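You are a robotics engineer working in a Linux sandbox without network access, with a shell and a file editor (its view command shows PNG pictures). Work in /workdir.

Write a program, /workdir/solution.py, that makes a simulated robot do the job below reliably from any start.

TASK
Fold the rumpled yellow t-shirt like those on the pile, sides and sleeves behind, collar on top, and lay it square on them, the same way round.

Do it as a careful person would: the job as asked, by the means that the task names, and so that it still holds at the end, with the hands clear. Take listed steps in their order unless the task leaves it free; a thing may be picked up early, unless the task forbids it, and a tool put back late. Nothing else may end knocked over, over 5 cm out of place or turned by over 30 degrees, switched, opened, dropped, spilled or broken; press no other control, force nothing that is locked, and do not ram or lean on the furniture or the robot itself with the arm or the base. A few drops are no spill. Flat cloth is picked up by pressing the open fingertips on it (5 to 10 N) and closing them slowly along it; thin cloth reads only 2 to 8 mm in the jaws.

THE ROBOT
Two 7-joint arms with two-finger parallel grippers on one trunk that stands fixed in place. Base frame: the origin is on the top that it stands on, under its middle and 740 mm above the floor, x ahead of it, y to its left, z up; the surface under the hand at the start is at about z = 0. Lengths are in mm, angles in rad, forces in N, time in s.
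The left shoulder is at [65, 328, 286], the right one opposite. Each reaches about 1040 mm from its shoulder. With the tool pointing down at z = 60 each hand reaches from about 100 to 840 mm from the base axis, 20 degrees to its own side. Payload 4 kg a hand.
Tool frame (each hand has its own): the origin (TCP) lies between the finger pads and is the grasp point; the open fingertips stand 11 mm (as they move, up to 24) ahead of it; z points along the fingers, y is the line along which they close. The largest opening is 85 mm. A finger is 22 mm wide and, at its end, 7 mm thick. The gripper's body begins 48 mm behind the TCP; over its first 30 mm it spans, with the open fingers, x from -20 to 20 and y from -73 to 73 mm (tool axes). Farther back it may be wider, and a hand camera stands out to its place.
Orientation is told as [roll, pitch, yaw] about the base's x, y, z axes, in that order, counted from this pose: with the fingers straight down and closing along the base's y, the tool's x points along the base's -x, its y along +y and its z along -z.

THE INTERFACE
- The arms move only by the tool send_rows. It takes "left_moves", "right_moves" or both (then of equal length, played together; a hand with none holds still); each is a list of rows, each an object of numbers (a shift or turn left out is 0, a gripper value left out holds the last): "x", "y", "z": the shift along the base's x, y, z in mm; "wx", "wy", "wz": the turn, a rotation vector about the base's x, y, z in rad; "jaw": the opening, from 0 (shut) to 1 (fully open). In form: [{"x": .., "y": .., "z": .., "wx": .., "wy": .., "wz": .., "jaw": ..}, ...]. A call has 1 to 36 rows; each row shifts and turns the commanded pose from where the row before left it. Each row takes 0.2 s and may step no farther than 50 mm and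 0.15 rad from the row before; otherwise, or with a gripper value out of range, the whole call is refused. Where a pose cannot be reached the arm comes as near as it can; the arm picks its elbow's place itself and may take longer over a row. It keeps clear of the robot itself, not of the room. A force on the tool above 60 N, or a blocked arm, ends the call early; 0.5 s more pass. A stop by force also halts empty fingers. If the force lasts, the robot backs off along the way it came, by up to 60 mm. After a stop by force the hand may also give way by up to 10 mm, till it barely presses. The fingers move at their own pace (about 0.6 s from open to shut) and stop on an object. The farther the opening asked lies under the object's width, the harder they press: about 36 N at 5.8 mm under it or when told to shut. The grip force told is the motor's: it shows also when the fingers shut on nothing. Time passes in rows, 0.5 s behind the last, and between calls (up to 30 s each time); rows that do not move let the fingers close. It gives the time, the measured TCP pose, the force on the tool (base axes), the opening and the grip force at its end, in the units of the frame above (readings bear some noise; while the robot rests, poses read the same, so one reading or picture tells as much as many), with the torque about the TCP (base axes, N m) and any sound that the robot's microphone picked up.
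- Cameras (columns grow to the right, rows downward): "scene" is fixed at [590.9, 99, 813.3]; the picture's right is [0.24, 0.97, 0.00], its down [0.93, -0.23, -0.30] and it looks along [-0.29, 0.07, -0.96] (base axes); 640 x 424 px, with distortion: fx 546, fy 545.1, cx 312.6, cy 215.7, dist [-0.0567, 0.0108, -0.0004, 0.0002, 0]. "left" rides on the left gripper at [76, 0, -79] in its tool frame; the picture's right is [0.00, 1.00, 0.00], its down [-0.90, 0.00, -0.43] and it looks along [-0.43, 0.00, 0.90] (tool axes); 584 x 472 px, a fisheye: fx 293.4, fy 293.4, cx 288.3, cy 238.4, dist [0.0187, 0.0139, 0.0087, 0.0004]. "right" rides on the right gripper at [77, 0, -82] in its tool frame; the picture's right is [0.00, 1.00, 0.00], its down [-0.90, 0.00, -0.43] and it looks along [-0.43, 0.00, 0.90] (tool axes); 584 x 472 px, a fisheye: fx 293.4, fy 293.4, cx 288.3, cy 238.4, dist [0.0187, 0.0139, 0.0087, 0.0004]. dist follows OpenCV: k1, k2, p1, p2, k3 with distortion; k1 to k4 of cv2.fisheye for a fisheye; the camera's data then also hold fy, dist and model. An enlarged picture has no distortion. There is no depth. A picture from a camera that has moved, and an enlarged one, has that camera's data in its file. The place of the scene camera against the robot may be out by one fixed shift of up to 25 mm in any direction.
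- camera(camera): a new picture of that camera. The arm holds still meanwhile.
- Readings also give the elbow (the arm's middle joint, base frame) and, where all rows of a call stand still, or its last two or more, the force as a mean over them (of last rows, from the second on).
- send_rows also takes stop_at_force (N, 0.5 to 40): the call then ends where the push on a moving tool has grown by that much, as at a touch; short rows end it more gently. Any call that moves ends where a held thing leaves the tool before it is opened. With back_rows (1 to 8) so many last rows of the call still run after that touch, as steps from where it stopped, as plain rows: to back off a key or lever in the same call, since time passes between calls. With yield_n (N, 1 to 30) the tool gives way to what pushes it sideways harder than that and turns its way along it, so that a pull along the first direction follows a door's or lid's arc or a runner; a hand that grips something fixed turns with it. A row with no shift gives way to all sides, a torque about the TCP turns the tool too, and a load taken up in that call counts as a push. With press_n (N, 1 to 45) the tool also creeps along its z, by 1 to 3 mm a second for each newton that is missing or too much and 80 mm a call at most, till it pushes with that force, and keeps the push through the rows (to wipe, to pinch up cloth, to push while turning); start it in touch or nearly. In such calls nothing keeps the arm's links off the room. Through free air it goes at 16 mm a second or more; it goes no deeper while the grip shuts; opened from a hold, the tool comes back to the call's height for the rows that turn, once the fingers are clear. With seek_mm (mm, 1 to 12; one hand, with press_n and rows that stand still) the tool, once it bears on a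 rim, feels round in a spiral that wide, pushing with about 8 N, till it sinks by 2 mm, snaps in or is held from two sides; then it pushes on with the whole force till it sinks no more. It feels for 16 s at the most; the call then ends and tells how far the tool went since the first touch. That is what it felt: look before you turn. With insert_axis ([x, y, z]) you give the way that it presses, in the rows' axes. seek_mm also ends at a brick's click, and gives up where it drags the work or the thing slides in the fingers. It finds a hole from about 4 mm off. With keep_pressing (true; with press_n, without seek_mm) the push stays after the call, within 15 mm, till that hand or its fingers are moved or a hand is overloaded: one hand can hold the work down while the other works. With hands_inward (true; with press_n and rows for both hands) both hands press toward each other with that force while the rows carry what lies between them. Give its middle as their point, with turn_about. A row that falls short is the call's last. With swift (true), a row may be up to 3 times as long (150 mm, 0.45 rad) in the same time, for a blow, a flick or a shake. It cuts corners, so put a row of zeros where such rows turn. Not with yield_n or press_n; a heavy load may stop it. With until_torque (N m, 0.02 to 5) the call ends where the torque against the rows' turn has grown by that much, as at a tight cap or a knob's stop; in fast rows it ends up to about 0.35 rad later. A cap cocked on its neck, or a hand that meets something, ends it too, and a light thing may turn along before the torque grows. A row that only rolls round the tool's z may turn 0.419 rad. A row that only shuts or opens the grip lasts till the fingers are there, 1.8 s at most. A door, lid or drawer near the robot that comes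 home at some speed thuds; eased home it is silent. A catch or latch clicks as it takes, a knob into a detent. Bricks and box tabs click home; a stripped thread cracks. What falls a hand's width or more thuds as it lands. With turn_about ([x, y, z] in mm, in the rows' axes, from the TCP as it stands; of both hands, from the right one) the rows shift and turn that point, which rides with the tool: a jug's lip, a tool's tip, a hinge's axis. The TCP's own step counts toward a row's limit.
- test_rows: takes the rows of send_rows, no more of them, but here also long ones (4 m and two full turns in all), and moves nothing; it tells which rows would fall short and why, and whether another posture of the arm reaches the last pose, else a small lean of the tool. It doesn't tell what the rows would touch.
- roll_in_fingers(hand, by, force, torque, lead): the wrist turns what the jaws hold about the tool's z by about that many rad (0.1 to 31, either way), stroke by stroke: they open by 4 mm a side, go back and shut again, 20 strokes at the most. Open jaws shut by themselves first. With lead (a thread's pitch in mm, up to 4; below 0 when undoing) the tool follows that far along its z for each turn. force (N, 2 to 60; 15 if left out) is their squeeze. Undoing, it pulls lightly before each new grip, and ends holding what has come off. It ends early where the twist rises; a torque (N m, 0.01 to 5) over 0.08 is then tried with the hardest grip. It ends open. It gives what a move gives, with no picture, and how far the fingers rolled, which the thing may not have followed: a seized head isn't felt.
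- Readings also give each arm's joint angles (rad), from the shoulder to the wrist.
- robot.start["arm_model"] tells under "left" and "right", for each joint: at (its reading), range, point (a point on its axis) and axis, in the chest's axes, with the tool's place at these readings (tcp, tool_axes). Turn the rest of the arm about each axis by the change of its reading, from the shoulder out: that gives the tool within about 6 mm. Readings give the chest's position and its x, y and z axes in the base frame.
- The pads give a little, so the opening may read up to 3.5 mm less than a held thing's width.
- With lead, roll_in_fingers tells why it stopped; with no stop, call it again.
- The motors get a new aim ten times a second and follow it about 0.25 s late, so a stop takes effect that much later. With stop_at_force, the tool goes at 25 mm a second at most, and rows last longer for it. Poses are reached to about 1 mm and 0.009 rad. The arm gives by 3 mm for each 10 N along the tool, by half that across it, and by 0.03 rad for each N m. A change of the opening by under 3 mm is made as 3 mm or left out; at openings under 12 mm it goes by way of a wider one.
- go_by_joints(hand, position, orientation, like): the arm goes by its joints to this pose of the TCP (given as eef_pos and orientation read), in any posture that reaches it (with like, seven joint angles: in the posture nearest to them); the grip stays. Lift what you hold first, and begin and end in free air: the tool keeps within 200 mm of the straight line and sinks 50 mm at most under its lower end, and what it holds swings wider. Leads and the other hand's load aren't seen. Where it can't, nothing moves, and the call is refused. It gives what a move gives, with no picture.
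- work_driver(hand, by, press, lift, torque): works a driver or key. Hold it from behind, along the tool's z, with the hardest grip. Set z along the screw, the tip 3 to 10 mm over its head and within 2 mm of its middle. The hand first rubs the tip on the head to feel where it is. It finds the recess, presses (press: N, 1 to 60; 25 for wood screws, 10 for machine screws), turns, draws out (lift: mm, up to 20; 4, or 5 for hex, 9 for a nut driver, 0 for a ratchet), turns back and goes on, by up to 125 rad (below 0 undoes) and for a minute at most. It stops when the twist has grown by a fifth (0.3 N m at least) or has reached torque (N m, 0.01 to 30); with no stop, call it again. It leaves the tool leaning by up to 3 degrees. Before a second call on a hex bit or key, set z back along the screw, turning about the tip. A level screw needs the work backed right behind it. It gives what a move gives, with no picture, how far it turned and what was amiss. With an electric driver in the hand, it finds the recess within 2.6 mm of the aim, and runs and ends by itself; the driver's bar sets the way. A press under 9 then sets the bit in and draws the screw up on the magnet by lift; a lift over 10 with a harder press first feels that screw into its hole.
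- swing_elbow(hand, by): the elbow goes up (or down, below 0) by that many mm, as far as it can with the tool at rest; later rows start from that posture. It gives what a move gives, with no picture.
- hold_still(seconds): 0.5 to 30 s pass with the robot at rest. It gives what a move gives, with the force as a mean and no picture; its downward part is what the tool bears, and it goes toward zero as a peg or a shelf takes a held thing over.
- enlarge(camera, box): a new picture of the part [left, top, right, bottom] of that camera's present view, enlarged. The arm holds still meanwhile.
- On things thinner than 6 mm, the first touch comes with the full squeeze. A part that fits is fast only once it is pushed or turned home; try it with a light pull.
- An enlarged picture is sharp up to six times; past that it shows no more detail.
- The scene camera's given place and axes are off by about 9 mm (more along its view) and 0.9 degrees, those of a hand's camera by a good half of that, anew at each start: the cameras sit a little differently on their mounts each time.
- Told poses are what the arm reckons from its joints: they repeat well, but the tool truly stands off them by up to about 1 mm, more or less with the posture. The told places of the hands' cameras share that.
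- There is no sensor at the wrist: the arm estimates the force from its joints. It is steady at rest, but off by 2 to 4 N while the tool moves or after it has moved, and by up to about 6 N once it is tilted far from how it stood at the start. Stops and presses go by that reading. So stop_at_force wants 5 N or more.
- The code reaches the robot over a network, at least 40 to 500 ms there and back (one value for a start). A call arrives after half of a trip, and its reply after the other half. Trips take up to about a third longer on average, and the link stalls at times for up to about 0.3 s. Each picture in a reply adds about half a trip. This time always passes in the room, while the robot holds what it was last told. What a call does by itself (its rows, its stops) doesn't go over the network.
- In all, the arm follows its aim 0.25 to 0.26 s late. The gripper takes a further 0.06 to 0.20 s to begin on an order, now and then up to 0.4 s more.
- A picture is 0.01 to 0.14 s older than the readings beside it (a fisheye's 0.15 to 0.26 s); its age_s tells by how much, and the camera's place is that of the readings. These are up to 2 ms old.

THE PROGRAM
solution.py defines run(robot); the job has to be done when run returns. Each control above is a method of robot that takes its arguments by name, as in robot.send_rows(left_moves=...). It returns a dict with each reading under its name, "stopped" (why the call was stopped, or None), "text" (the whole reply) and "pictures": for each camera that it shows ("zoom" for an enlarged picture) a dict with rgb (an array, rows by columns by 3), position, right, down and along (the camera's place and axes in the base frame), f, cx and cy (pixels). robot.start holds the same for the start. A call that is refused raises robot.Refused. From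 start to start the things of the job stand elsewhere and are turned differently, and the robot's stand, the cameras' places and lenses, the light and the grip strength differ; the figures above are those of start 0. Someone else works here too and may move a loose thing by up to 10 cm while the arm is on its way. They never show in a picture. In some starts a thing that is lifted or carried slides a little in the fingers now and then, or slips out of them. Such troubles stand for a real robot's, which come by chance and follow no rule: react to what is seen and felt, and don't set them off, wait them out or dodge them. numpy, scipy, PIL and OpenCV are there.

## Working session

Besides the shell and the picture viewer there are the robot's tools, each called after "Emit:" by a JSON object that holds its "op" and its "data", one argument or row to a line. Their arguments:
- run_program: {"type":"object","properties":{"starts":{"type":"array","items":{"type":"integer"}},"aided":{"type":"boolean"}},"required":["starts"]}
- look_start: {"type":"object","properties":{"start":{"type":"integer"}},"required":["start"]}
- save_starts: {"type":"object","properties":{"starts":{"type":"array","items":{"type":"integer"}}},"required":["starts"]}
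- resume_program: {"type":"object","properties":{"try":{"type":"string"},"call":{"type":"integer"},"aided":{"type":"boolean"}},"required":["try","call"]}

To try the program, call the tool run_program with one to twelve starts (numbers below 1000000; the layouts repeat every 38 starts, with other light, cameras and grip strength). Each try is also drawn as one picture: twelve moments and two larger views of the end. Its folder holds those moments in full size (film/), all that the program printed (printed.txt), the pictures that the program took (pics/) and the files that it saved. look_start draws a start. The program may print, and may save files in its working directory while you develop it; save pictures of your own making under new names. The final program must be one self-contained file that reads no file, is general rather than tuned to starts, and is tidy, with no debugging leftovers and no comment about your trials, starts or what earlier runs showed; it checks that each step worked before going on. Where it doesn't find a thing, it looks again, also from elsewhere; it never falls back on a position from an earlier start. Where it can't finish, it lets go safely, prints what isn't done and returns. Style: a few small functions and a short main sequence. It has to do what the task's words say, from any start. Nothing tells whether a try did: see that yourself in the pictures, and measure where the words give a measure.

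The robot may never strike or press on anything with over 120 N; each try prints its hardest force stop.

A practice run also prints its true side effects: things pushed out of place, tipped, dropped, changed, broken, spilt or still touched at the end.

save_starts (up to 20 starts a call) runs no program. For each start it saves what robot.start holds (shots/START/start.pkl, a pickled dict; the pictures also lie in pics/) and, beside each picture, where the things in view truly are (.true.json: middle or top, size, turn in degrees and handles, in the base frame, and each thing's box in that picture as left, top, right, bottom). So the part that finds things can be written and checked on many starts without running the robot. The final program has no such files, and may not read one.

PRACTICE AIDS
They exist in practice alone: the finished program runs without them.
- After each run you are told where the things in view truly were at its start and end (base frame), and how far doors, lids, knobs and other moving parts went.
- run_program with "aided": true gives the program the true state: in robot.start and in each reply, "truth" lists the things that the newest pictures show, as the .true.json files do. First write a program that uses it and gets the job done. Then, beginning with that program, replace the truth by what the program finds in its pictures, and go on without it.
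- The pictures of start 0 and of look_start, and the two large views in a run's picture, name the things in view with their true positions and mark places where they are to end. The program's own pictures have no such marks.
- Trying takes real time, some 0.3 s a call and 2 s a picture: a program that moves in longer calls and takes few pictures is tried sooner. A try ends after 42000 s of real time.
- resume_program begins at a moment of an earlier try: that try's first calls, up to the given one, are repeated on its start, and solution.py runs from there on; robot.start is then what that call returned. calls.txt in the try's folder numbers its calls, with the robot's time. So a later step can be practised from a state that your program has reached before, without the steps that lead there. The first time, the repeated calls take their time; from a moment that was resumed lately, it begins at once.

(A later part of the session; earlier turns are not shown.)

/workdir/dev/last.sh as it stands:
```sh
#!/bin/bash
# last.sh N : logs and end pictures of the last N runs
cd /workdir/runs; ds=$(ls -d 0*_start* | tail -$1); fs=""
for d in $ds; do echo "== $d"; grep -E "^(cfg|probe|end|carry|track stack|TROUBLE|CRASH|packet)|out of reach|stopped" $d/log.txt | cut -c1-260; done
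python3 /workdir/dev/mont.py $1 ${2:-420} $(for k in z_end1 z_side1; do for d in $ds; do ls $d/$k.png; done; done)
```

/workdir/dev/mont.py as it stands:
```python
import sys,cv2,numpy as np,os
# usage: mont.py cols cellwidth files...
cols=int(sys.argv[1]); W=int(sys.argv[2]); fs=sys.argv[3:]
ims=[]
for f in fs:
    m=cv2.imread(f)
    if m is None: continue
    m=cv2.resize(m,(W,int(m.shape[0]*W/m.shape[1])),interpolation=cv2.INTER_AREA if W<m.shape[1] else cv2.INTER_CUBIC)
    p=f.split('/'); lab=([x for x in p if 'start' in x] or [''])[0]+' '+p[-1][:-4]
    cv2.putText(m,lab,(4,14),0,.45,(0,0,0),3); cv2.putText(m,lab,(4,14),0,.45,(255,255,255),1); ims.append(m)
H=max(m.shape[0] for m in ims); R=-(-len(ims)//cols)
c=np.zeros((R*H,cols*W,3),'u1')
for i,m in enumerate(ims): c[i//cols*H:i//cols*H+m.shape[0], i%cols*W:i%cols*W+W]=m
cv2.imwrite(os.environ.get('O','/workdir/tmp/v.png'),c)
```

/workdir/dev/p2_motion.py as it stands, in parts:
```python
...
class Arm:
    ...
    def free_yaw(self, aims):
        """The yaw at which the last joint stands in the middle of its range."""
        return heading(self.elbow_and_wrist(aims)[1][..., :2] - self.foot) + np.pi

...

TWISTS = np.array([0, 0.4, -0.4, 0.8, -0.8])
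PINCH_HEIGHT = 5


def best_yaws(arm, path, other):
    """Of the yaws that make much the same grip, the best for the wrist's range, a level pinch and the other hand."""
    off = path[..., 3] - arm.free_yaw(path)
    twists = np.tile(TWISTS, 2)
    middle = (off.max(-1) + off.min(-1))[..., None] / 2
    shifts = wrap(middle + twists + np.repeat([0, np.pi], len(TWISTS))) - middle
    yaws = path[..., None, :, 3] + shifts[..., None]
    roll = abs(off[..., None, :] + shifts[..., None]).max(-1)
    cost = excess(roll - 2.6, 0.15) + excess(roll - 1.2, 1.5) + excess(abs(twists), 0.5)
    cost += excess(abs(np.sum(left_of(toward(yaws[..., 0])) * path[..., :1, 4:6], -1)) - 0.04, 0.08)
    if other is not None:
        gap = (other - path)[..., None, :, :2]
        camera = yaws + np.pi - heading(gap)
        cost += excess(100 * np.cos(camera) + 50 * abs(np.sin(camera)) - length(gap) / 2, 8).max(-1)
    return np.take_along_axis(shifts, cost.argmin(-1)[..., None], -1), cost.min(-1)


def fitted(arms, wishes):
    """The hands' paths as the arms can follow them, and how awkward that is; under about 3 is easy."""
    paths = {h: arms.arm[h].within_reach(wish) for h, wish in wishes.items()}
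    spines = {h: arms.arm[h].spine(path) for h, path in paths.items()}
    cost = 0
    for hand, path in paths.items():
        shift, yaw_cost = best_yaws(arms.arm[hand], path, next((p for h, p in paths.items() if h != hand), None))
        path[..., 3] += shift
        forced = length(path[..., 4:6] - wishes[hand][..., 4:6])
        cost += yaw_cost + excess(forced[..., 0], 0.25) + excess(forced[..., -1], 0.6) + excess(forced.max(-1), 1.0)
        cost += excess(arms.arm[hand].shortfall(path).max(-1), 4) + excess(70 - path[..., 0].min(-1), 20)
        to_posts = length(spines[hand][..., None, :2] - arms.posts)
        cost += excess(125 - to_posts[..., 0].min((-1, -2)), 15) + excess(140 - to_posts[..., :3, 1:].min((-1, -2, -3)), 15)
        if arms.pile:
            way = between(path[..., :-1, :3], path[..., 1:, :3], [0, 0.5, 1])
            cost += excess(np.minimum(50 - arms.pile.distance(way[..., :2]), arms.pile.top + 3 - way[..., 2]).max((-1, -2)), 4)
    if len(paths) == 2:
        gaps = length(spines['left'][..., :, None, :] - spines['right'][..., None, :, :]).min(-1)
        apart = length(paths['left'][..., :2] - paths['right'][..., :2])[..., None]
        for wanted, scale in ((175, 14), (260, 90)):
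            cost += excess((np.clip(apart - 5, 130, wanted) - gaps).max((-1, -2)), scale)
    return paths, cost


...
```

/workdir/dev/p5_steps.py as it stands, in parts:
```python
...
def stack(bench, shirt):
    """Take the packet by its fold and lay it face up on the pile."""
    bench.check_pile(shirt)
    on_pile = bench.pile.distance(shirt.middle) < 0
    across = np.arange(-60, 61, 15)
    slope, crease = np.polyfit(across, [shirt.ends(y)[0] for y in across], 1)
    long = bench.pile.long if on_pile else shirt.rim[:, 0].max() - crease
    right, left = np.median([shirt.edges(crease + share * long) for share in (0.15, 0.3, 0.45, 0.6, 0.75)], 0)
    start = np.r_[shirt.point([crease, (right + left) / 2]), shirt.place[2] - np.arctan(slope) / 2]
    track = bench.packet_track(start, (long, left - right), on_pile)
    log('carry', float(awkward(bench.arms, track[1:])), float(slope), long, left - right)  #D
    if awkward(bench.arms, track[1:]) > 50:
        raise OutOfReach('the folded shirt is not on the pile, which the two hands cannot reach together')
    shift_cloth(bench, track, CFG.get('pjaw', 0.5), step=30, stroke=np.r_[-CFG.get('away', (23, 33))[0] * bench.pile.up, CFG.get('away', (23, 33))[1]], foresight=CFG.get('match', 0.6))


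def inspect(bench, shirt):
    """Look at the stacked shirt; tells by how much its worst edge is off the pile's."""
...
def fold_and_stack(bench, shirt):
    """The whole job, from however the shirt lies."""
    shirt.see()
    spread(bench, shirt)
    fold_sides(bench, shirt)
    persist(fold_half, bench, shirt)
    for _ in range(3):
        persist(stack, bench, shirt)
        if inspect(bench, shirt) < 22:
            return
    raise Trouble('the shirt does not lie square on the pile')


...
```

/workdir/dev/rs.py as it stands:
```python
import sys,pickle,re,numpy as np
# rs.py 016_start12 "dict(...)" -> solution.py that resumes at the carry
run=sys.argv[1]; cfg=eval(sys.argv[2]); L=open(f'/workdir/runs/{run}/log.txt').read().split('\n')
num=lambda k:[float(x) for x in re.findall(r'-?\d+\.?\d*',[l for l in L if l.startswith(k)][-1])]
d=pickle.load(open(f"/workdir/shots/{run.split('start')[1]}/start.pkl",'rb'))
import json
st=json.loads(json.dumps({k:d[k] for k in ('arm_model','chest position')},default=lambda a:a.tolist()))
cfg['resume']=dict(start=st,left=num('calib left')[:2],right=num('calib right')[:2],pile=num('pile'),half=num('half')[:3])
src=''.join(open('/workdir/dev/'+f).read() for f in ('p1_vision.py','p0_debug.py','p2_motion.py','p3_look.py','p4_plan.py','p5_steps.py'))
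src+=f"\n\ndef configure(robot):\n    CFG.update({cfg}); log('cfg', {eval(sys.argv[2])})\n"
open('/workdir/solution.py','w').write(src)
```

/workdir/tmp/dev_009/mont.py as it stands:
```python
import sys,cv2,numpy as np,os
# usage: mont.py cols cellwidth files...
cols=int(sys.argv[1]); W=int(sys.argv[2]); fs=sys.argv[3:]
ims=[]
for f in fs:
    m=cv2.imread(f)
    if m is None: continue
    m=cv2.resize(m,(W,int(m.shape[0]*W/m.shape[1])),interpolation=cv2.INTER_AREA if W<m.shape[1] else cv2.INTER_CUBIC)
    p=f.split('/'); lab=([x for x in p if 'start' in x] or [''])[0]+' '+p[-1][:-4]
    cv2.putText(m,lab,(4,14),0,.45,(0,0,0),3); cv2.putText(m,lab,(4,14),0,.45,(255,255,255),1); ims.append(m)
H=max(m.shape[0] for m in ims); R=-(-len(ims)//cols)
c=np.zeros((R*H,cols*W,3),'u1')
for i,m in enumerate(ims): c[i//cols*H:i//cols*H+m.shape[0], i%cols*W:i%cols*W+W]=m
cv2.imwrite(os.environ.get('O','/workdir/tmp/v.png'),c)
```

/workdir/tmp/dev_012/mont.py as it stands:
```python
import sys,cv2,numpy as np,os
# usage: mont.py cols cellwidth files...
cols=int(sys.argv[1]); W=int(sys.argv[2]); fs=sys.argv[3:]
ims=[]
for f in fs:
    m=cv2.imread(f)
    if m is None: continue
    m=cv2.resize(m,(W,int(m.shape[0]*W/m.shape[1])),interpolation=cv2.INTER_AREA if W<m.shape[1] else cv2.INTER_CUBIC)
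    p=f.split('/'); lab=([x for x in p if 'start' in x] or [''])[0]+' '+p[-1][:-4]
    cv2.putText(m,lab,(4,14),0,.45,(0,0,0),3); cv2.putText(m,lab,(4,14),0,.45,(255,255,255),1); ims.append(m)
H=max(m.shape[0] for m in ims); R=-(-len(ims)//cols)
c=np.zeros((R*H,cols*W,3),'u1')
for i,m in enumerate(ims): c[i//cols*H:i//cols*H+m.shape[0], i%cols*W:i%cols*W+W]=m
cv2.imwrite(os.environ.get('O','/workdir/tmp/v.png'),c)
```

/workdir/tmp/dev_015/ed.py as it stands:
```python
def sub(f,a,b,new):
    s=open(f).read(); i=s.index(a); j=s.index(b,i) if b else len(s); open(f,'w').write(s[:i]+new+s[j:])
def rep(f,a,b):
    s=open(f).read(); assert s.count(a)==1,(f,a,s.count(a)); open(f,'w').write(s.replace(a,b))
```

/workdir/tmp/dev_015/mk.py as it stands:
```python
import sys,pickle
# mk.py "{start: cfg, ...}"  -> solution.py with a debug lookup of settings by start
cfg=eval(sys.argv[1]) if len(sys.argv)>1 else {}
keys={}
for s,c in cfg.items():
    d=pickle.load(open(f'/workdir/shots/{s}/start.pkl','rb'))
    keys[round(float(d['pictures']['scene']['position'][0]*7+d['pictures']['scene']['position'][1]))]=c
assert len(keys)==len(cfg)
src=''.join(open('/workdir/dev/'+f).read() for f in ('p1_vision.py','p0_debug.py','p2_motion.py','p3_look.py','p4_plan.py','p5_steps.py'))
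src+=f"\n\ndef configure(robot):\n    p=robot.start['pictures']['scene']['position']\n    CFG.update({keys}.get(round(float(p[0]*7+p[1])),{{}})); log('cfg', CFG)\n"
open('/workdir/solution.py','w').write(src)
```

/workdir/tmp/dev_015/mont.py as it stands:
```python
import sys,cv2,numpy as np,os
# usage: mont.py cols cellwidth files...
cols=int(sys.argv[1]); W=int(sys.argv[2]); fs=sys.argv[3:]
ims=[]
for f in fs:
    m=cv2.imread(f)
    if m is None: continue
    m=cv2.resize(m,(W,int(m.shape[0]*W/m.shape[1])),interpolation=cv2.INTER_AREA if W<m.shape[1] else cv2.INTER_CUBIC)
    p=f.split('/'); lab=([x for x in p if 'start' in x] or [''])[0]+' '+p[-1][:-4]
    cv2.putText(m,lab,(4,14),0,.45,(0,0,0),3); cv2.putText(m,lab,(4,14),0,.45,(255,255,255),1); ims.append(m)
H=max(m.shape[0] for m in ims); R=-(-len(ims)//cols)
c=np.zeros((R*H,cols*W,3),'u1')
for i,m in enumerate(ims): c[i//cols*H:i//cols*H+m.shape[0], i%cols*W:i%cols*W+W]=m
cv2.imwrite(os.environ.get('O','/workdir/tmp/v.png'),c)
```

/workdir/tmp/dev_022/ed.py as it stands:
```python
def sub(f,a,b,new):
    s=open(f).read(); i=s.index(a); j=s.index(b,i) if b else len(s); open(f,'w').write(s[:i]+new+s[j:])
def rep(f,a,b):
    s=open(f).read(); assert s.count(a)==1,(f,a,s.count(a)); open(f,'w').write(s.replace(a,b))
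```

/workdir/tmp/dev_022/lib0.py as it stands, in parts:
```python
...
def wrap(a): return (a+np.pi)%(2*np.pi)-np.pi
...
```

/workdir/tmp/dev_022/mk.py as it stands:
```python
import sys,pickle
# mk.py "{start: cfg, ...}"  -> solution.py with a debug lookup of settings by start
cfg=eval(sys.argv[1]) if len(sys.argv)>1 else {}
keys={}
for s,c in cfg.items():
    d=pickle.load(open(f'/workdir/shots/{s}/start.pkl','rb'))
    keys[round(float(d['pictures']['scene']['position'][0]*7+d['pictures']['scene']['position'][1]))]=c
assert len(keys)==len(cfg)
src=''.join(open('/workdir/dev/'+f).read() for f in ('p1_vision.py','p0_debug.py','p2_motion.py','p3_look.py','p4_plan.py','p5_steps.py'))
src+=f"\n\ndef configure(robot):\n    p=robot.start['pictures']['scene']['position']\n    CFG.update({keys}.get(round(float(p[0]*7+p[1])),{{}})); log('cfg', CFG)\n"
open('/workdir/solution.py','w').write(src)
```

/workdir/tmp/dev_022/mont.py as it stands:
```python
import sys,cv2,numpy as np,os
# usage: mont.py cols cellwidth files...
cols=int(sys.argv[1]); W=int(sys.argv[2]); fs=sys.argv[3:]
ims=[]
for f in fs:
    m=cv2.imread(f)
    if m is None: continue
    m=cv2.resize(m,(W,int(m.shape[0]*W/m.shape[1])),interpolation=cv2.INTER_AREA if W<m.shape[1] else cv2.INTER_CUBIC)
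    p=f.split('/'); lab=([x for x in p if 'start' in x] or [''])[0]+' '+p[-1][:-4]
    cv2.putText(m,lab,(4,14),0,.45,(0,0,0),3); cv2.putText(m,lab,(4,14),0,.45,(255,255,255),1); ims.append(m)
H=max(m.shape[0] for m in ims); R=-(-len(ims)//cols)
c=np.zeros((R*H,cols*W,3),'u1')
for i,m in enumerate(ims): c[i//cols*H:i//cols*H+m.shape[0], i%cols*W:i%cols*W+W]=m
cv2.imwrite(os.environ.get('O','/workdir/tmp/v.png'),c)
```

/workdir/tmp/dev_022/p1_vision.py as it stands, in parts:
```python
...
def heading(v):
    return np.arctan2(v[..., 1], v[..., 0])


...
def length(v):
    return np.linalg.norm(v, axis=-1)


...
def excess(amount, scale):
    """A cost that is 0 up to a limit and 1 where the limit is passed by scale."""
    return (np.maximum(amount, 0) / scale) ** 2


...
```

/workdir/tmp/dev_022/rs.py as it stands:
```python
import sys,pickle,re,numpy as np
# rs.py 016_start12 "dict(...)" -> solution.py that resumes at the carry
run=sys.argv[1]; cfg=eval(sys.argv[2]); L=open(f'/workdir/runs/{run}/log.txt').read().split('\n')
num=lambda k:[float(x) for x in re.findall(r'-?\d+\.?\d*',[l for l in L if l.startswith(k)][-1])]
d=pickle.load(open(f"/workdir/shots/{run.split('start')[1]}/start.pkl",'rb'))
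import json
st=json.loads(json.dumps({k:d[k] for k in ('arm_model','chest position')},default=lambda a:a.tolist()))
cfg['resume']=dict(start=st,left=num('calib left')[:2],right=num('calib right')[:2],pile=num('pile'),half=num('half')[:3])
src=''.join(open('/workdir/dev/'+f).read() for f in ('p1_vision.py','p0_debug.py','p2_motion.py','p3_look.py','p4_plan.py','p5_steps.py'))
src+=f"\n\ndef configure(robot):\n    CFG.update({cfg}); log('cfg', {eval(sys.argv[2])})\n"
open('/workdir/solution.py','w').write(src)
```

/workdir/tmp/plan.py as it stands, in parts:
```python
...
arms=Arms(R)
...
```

```bash
cd /workdir/dev; python3 - <<'E'
from ed import *
rep('p2_motion.py',"TWISTS = np.array([0, 0.4, -0.4, 0.8, -0.8])\n","MOST_ROLL = 2.7\n")
sub('p2_motion.py',"def best_yaws","def fitted",'''def best_yaws(arm, path, other):
    """The yaws along a path and their cost, with the hand the way round that suits its wrist and the other hand."""
    free = arm.free_yaw(path)
    off = path[..., 3] - free
    middle = (off.max(-1, keepdims=True) + off.min(-1, keepdims=True)) / 2
    rolls = np.array([off - middle + wrap(middle + flip) for flip in (0, np.pi)])
    yaws = free + np.clip(rolls, -MOST_ROLL, MOST_ROLL)
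    twist = abs(rolls) - MOST_ROLL
    cost = excess(twist[..., 0], 0.3) + excess(twist.max(-1), 0.5) + excess(twist.max(-1) + 1.5, 2.0)
    if other is not None:
        gap = (other - path)[..., :2]
        camera = yaws + np.pi - heading(gap)
        cost += excess(100 * np.cos(camera) + 50 * abs(np.sin(camera)) - length(gap) / 2, 8).max(-1)
    return np.where((cost[0] < cost[1])[..., None], *yaws), cost.min(0)


''')
rep('p2_motion.py',"""        shift, yaw_cost = best_yaws(arms.arm[hand], path, next((p for h, p in paths.items() if h != hand), None))
        path[..., 3] += shift
""","""        path[..., 3], yaw_cost = best_yaws(arms.arm[hand], path, next((p for h, p in paths.items() if h != hand), None))
""")
E
cd ../tmp; for n in 27 18 4 0 11 10; do echo == $n; python3 mock.py $n | grep -E "^(place|costs|carry|track stack|TROUBLE|rows|Not|CRASH)" | cut -c1-300 | head -6; done; cd ../dev; python3 rs.py 023_start27 "dict(probe=2,away=(45,8))"
```

```text
== 27
place [196.1, -0.51, -14.1] room 0.45 total 8.02
costs [1.79, 0.25, 0.19, 1.27, 4.07]
place [320.19, 117.01, -84.01] room 0.0 total 4.09
carry 4.12 0.01 221.94 184.61
track stack 4.12 right: [393.84, -111.23, 6.76, 1.32, 0.05, 0.21, 0.0] -> [703.1, 94.45, 66.0, 0.79, -0.11, 0.63, 0.0] left: [422.73, 1.74, 6.64, 4.46, 0.05, 0.2, 0.0] -> [785.55, 176.9, 66.0, 3.93, 0.19, 0.3, 0.0]
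rows 1512
== 18
place [201.03, 95.54, -28.12] room 24.13 total 46.39
costs [8.33, 0.05, 0.03, 5.73, 8.11]
place [278.18, 79.49, -91.38] room 5.23 total 14.81
TROUBLE the shirt did not fold to the size of the pile
place [280.5, 80.72, -91.61] room 5.34 total 16.51
TROUBLE the shirt did not fold to the size of the pile
== 4
place [233.63, 13.02, -12.14] room 0.0 total 9.16
costs [1.39, 0.29, 0.35, 0.9, 6.23]
place [317.4, 149.66, -80.64] room 0.0 total 4.32
carry 6.34 0.01 221.34 184.26
track stack 6.34 right: [435.09, -91.15, 8.74, 1.36, 0.1, 0.46, 0.0] -> [680.67, 321.87, 66.0, 1.57, 0.14, 0.78, 0.0] left: [459.95, 22.42, 5.29, 4.5, 0.01, 0.04, 0.0] -> [680.67, 438.13, 66.0, 4.71, -0.26, 0.06, 0.0]
rows 1476
== 0
place [232.31, -22.65, 13.4] room 0.0 total 7.52
costs [1.35, 0.32, 0.26, 0.97, 4.62]
place [316.63, -118.09, 83.88] room 0.0 total 4.29
carry 4.8 -0.0 221.52 183.78
track stack 4.8 right: [459.02, -29.02, 6.59, 1.81, -0.05, 0.19, 0.0] -> [395.11, 423.24, 66.0, 2.36, -0.05, 0.42, 0.0] left: [431.8, 83.52, 5.0, 4.95, -0.0, 0.0, 0.0] -> [313.24, 505.11, 66.0, 5.5, -0.42, -0.42, 0.0]
rows 1542
== 11
place [147.3, 10.37, -7.15] room 2.53 total 9.95
costs [2.9, 0.31, 0.47, 1.51, 2.21]
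place [290.82, 94.03, -85.51] room 0.58 total 5.17
TROUBLE the shirt did not fold to the size of the pile
place [290.26, 95.16, -86.01] room 0.54 total 5.16
TROUBLE the shirt did not fold to the size of the pile
== 10
place [239.83, 22.64, -13.81] room 0.0 total 12.8
costs [1.38, 0.26, 0.34, 0.96, 9.86]
place [320.41, 127.75, -82.16] room 0.0 total 4.39
carry 10.03 0.01 221.99 183.82
track stack 10.03 right: [437.45, -87.1, 8.84, 1.33, 0.11, 0.47, 0.0] -> [853.39, 174.71, 66.0, 0.79, 0.44, 0.97, 0.0] left: [465.14, 25.37, 8.18, 4.47, 0.09, 0.39, 0.0] -> [935.29, 256.61, 66.0, 3.93, 0.6, 0.34, 0.0]
rows 1494
```

Emit:
{"op": "resume_program", "data": {
  "try": "023_start27",
  "call": 113,
  "aided": true
}}

```text
start 27: the program ran to its end; ended at 394 s after 48 calls; force stops 0; side effects: none; picture: runs/029_start27/film.png
truly, at the start (base frame, mm): yellow t-shirt middle [407.0, -65.0, 32.0], its own corners (two of the hem, then the upper outer ends) [[365.0, 3.0, 1.0], [407.0, -57.0, 1.0], [345.0, -156.0, 1.0], [448.0, 21.0, 1.0]], the middle of its top edge [428.0, -149.0, 5.0], 20% lying open; folded green t-shirt middle [681.0, 205.0, 31.0], turned 46.0 degrees; folded blue t-shirt middle [679.0, 218.0, 10.0], turned 44.0 degrees
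truly, at the end (base frame, mm): yellow t-shirt middle [703.0, 196.0, 54.0], its own corners (two of the hem, then the upper outer ends) [[601.0, 212.0, 47.0], [692.0, 285.0, 52.0], [686.0, 232.0, 47.0], [652.0, 179.0, 50.0]], the middle of its top edge [627.0, 293.0, 43.0], 30% lying open
```

```bash
cd /workdir/dev; ./last.sh 1; python3 mont.py 4 400 ../runs/029*/q0[2478]*.png ../runs/029*/z_*.png
```

```text
== 029_start27
cfg {'probe': 2, 'away': (45, 8)}
carry 5.14 0.01 218.32 181.71
track stack 5.14 right: [375.48, -104.5, 6.99, 1.22, 0.09, 0.23, 0.0] -> [710.71, 102.83, 60.0, 0.8, -0.08, 0.65, 0.0] left: [415.03, 2.11, 6.63, 4.36, 0.07, 0.19, 0.0] -> [789.9, 184.43, 60.0, 3.94, 0.18, 0.3, 0.0]
probe pinched hands z 9.26 8.07 [155, -37, 29] [165, 38, 13] [91, 13, 21] [69, -43, 17] [184, 6, 3] [72, -1, 12]
probe lifted hands z 255.65 254.61 [19, -66, 87] [21, 46, 91] [19, 12, 145] [14, -47, 160] [-3, 12, 52] [6, 0, 176]
probe over hands z 242.45 241.35 [-5, -50, 69] [12, 52, 75] [8, 14, 128] [-6, -42, 145] [-23, 13, 42] [-5, 3, 163]
probe touch hands z 209.35 210.17 [-5, -48, 46] [6, 48, 45] [7, 13, 89] [-6, -41, 112] [-40, 18, 18] [-7, 3, 131]
probe mid hands z 170.44 170.37 [-74, -53, 47] [-58, 47, 49] [-28, 14, 53] [-24, -43, 78] [-119, 23, 25] [-29, 3, 103]
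probe down hands z 60.58 61.45 [-155, -53, 47] [-139, 60, 52] [-108, 19, 47] [-96, -42, 50] [-192, 21, 43] [-73, 5, 56]
probe free hands z 156.97 156.9 [-201, -55, 47] [-187, 61, 52] [-154, 19, 47] [-141, -43, 50] [-239, 21, 43] [-117, 5, 54]
end [-100.4, 90.6] [-114.22, 107.34] loose 6.34 fill 0.87
```

View /workdir/tmp/v.png

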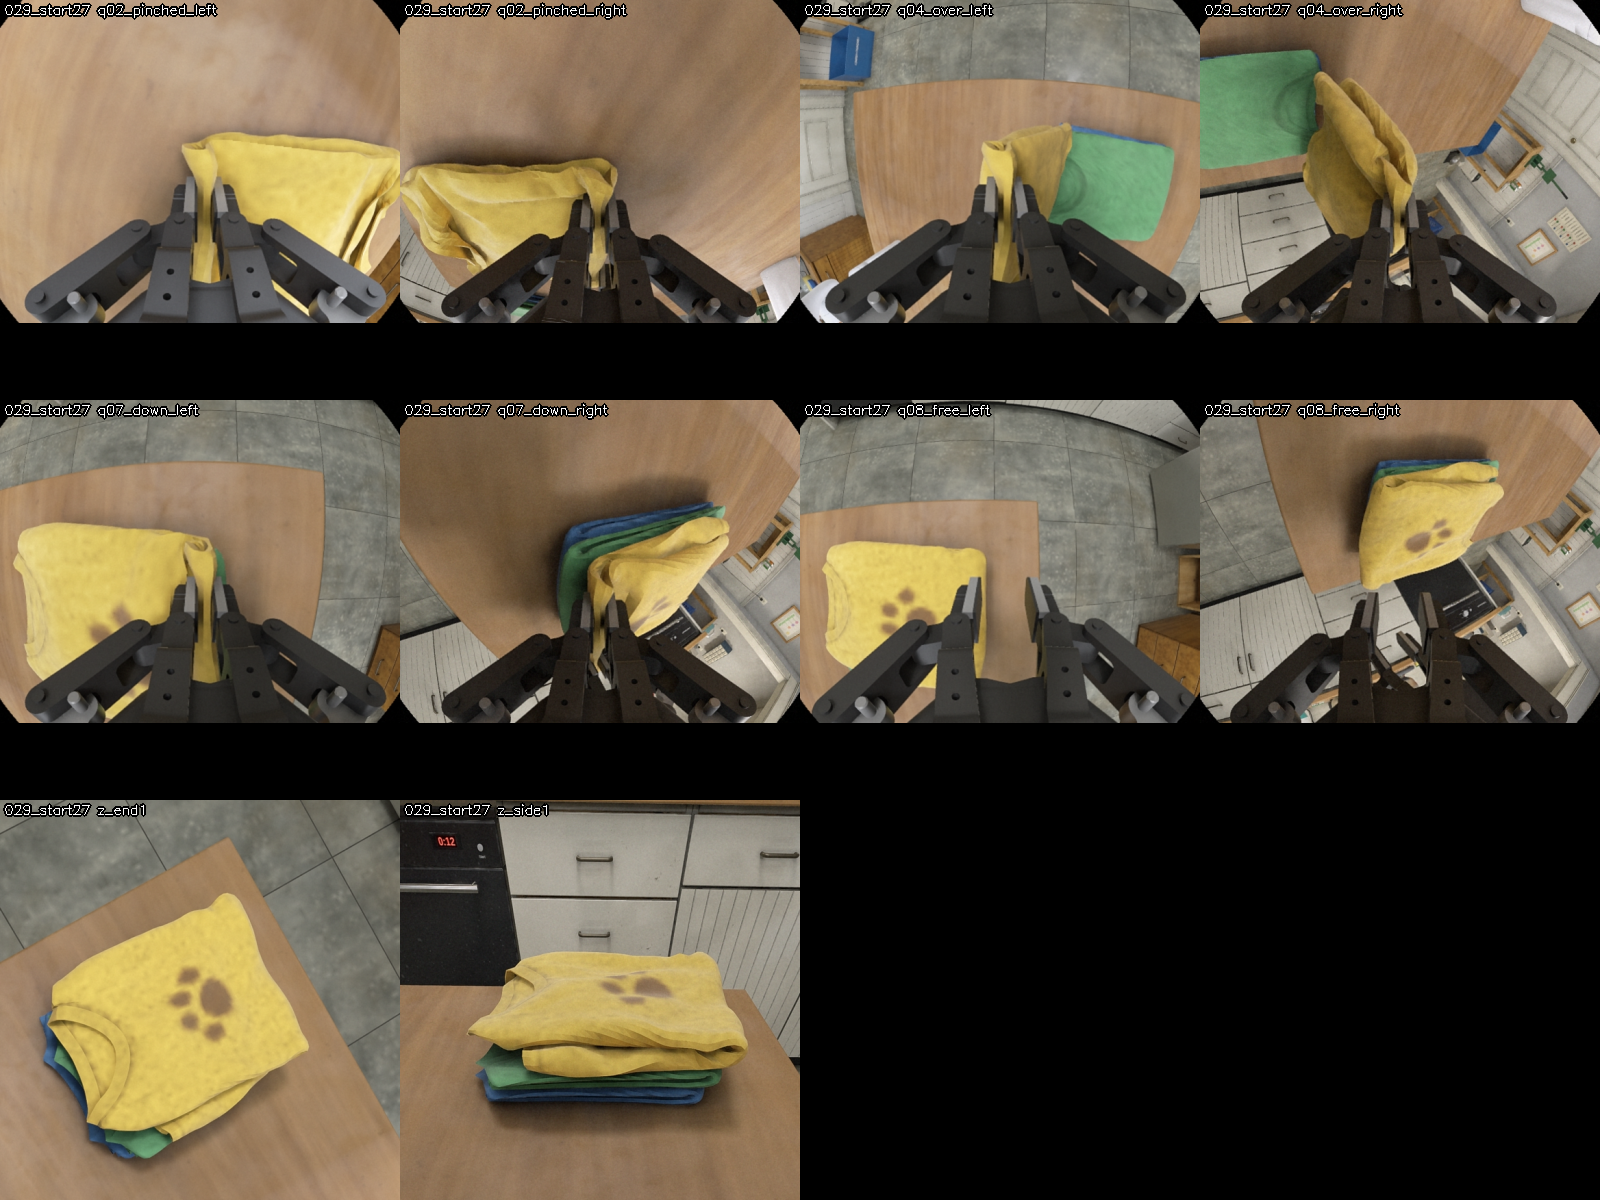

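```bash
cd /workdir/dev; sed -i "s/CFG.get('away', (23, 33))/CFG.get('away', (45, 8))/g" p5_steps.py; cd ../runs; grep -vE "^  " 023_start18/log.txt | sed -n '28,200p' | cut -c1-230; python3 ../dev/mont.py 6 290 $(ls 023_start18/d*.png | sed -n '2p;5,40p')
```

```text
edges [[-82.0, 98.0], [-90.0, 97.0], [-91.0, 95.0], [-74.0, 99.0], [0.0, 0.0], [0.0, 0.0], [0.0, 0.0]] [0.4, 224.64] -92.35 100.87
pile [469.35, 270.76] 182.99 221.29 44.0 136.68
carry [5.83, 105.82, 121.28] 0.0 236.42 187.26
track stack 5.83 right: [227.59, 13.22, 7.07, 1.74, -0.04, 0.25, 0.0] -> [490.29, 149.81, 68.0, 1.61, -0.44, 0.41, 0.0] left: [314.43, 132.16, 5.07, 4.08, 0.01, 0.01, 0.0] -> [591.31, 256.96, 68.0, 3.96, -0.41, 0.41, 0.0]
end [-85.72, 115.6] [-120.37, 109.15] loose 4.85 fill 0.9
carry [6.19, 63.34, 77.22] 0.05 221.29 199.12
track stack 226.69 right: [481.36, 132.22, 7.07, 1.59, -0.0, 0.26, 0.0] -> [480.72, 150.69, 68.0, 1.61, -0.44, 0.41, 0.0] left: [593.48, 245.12, 5.07, 3.93, 0.01, 0.01, 0.0] -> [589.88, 266.46, 68.0, 3.96, -0.41, 0.41, 0.0]
end [-84.91, 135.68] [-111.8, 102.27] loose 26.32 fill 0.77
TROUBLE the shirt on the pile is not neat
hem 0.82 [374.43, 277.02, -16.5] [-123.67, 128.26] 243.35
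place [225.35, 93.46, -79.68] room 1.6 total 225.79
track take_off 224.19 right: [374.39, 266.83, 5.0, 6.7, 0.0, 0.0, 0.0] -> [196.82, -129.34, 8.0, 6.06, -0.03, -0.04, 0.0] left: [467.69, 365.78, 5.0, 3.96, 0.0, 0.0, 0.0] -> [330.62, -104.97, 8.0, 3.32, 0.0, 0.0, 0.0]
TROUBLE the hands did not get to the cloth
hem 0.81 [372.31, 275.56, -15.0] [-122.62, 128.89] 245.35
place [225.35, 93.46, -79.68] room 1.6 total 225.79
track take_off 224.19 right: [374.39, 266.83, 5.0, 6.7, 0.0, 0.0, 0.0] -> [196.82, -129.34, 8.0, 6.06, -0.03, -0.04, 0.0] left: [467.69, 365.78, 5.0, 3.96, 0.0, 0.0, 0.0] -> [330.62, -104.97, 8.0, 3.32, 0.0, 0.0, 0.0]
hem 0.82 [346.84, -5.72, -177.01] [-158.43, 157.18] 191.63
tips [[203.25, -147.99], [225.62, 119.86]] [[-0.89, -0.45], [-0.36, 0.93]] right left None 0
place [290.52, 68.28, -91.96] room 6.07 total 20.17
hem 0.8 [271.68, 31.49, -84.01] [-181.64, 172.65] 255.84
tips [[93.42, -167.18], [402.7, 10.48]] [[-0.85, -0.52], [0.22, 0.98]] right left None 0
place [336.01, 88.34, -95.94] room 8.97 total 26.25
hem 0.82 [415.77, -56.45, 171.01] [-146.07, 131.41] 314.47
tips [[114.48, -122.99], [225.58, 64.52]] [[-0.83, -0.56], [-0.47, 0.88]] right left None 0
place [275.48, 78.25, -91.77] room 3.7 total 11.32
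hem 0.84 [347.35, 146.26, -120.01] [-134.06, 133.84] 402.69
tips [[95.7, -132.38], [403.91, 51.8]] [[-0.31, -0.95], [0.99, -0.15]] right left None 0
TROUBLE a pinch missed the cloth
hem 0.81 [384.98, -69.53, 153.01] [-170.51, 172.46] 278.24
tips [[388.86, 64.78], [155.11, 11.63]] [[0.9, 0.44], [-0.86, 0.51]] left right None 0
place [335.77, 84.09, -95.06] room 10.86 total 34.55
hem 0.89 [334.33, 55.85, -123.01] [-127.34, 143.27] 326.37
tips [[109.07, -148.4], [376.27, -15.23]] [[-0.9, -0.43], [0.78, 0.62]] right left None 0
place [286.65, 70.7, -92.12] room 5.23 total 15.77
hem 0.89 [245.92, -178.27, 81.01] [-157.73, 153.24] 270.01
tips [[398.96, 10.17], [193.21, 39.98]] [[1.0, -0.03], [-0.93, 0.36]] right left False 1
place [166.91, 13.38, 22.83] room 4.71 total 14.66
hem 0.87 [196.13, 223.41, -75.01] [-136.61, 129.6] 361.24
tips [[194.49, -61.5], [413.83, -37.72]] [[-0.97, -0.24], [0.96, 0.28]] right left False 1
place [171.95, 11.46, 23.61] room 5.27 total 14.4
hem 0.83 [398.45, 114.18, -159.01] [-128.97, 149.83] 310.28
tips [[410.86, -11.34], [326.7, 216.83]] [[0.96, -0.28], [0.54, 0.84]] right left None 0
place [275.88, 77.02, -91.22] room 3.94 total 11.7
hem 0.85 [188.88, -5.88, -33.0] [-119.46, 148.27] 254.88
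tips [[435.99, -26.18], [150.68, -130.15]] [[0.99, 0.12], [-0.96, 0.28]] left right None 0
place [332.01, 83.5, -94.7] room 10.44 total 23.96
hem 0.9 [280.05, -7.45, -67.5] [-171.18, 166.63] 190.37
tips [[170.94, -128.48], [422.51, 16.76]] [[-0.39, -0.92], [0.43, 0.9]] right left False 1
place [178.79, 0.65, 26.2] room 4.64 total 15.5
TROUBLE the shirt does not come to lie flat
```

View /workdir/tmp/v.png

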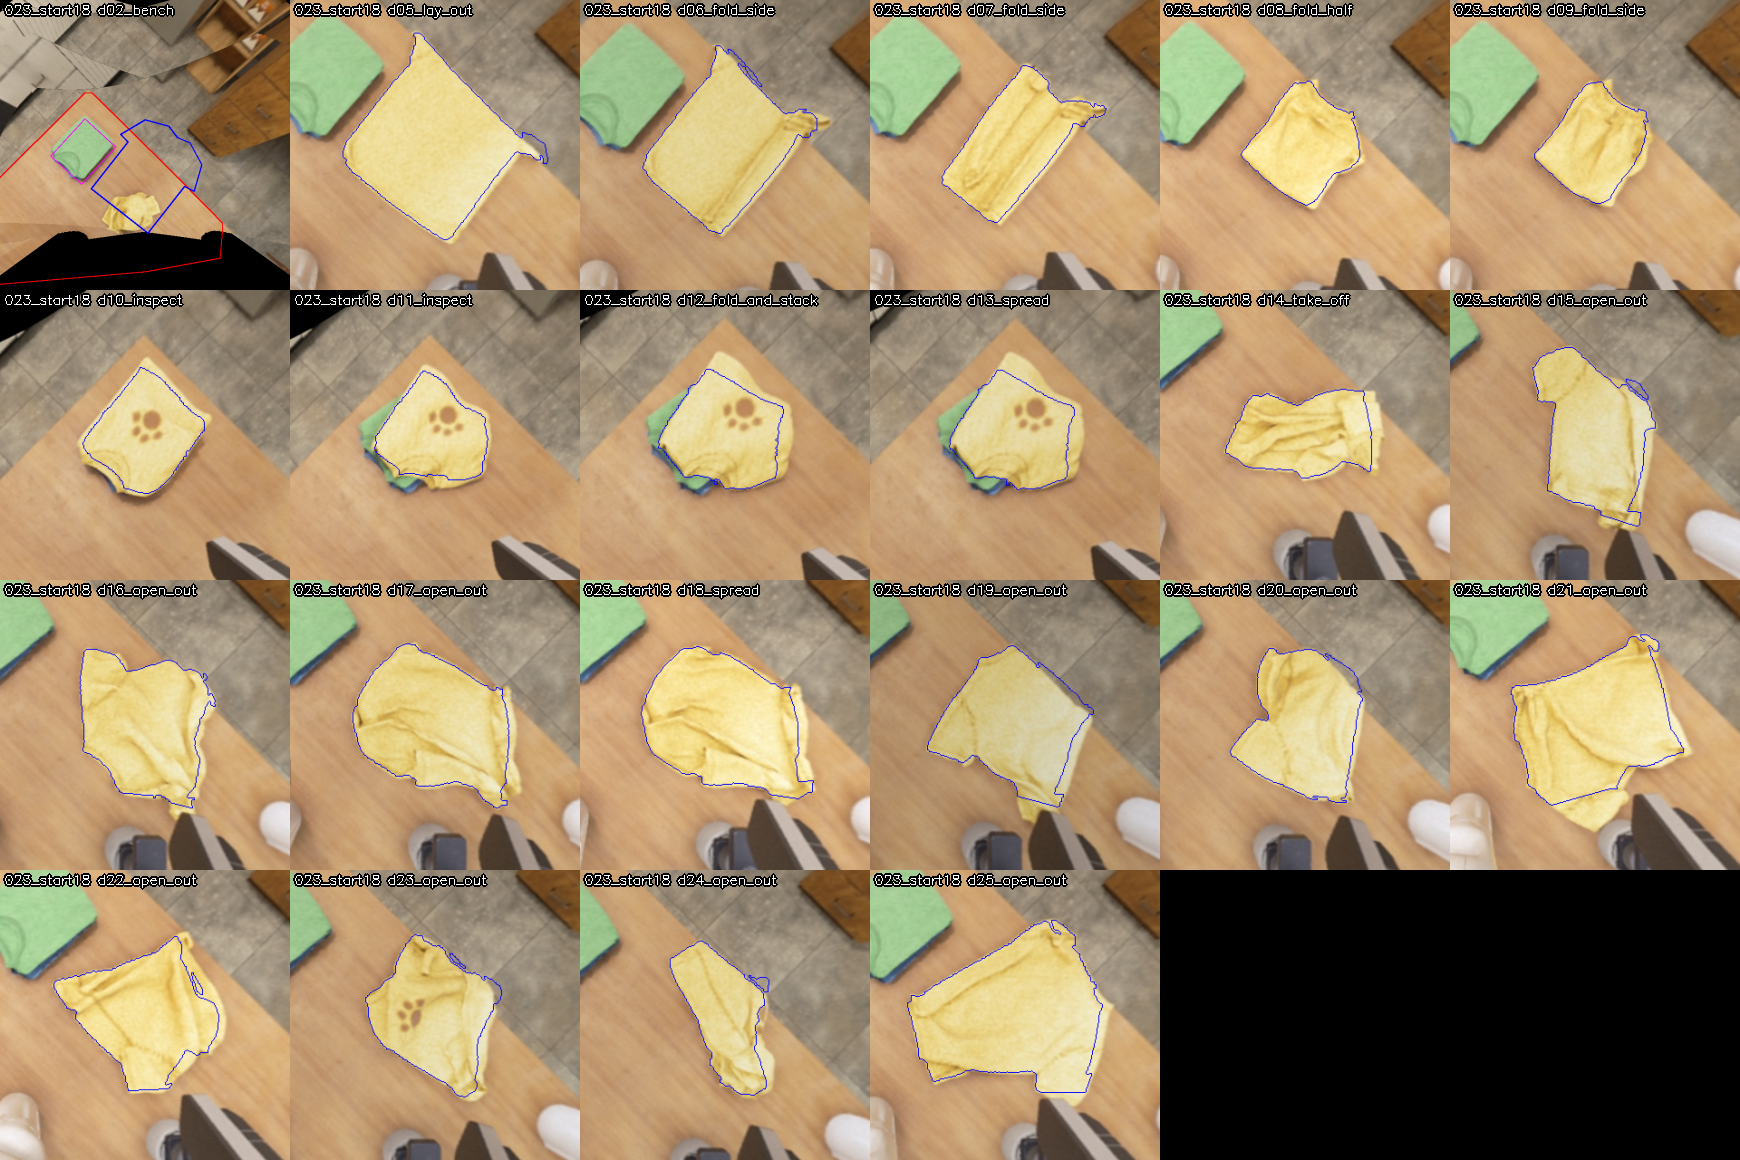

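```bash
cd /workdir/dev; python3 - <<'E'
from ed import *
rep('p5_steps.py',"if inspect(bench, shirt) < 22:","if inspect(bench, shirt) < 24:")
E
python3 mk.py "{}"; cp -r /workdir/dev /workdir/tmp/dev_030
```

```text
(no output)
```

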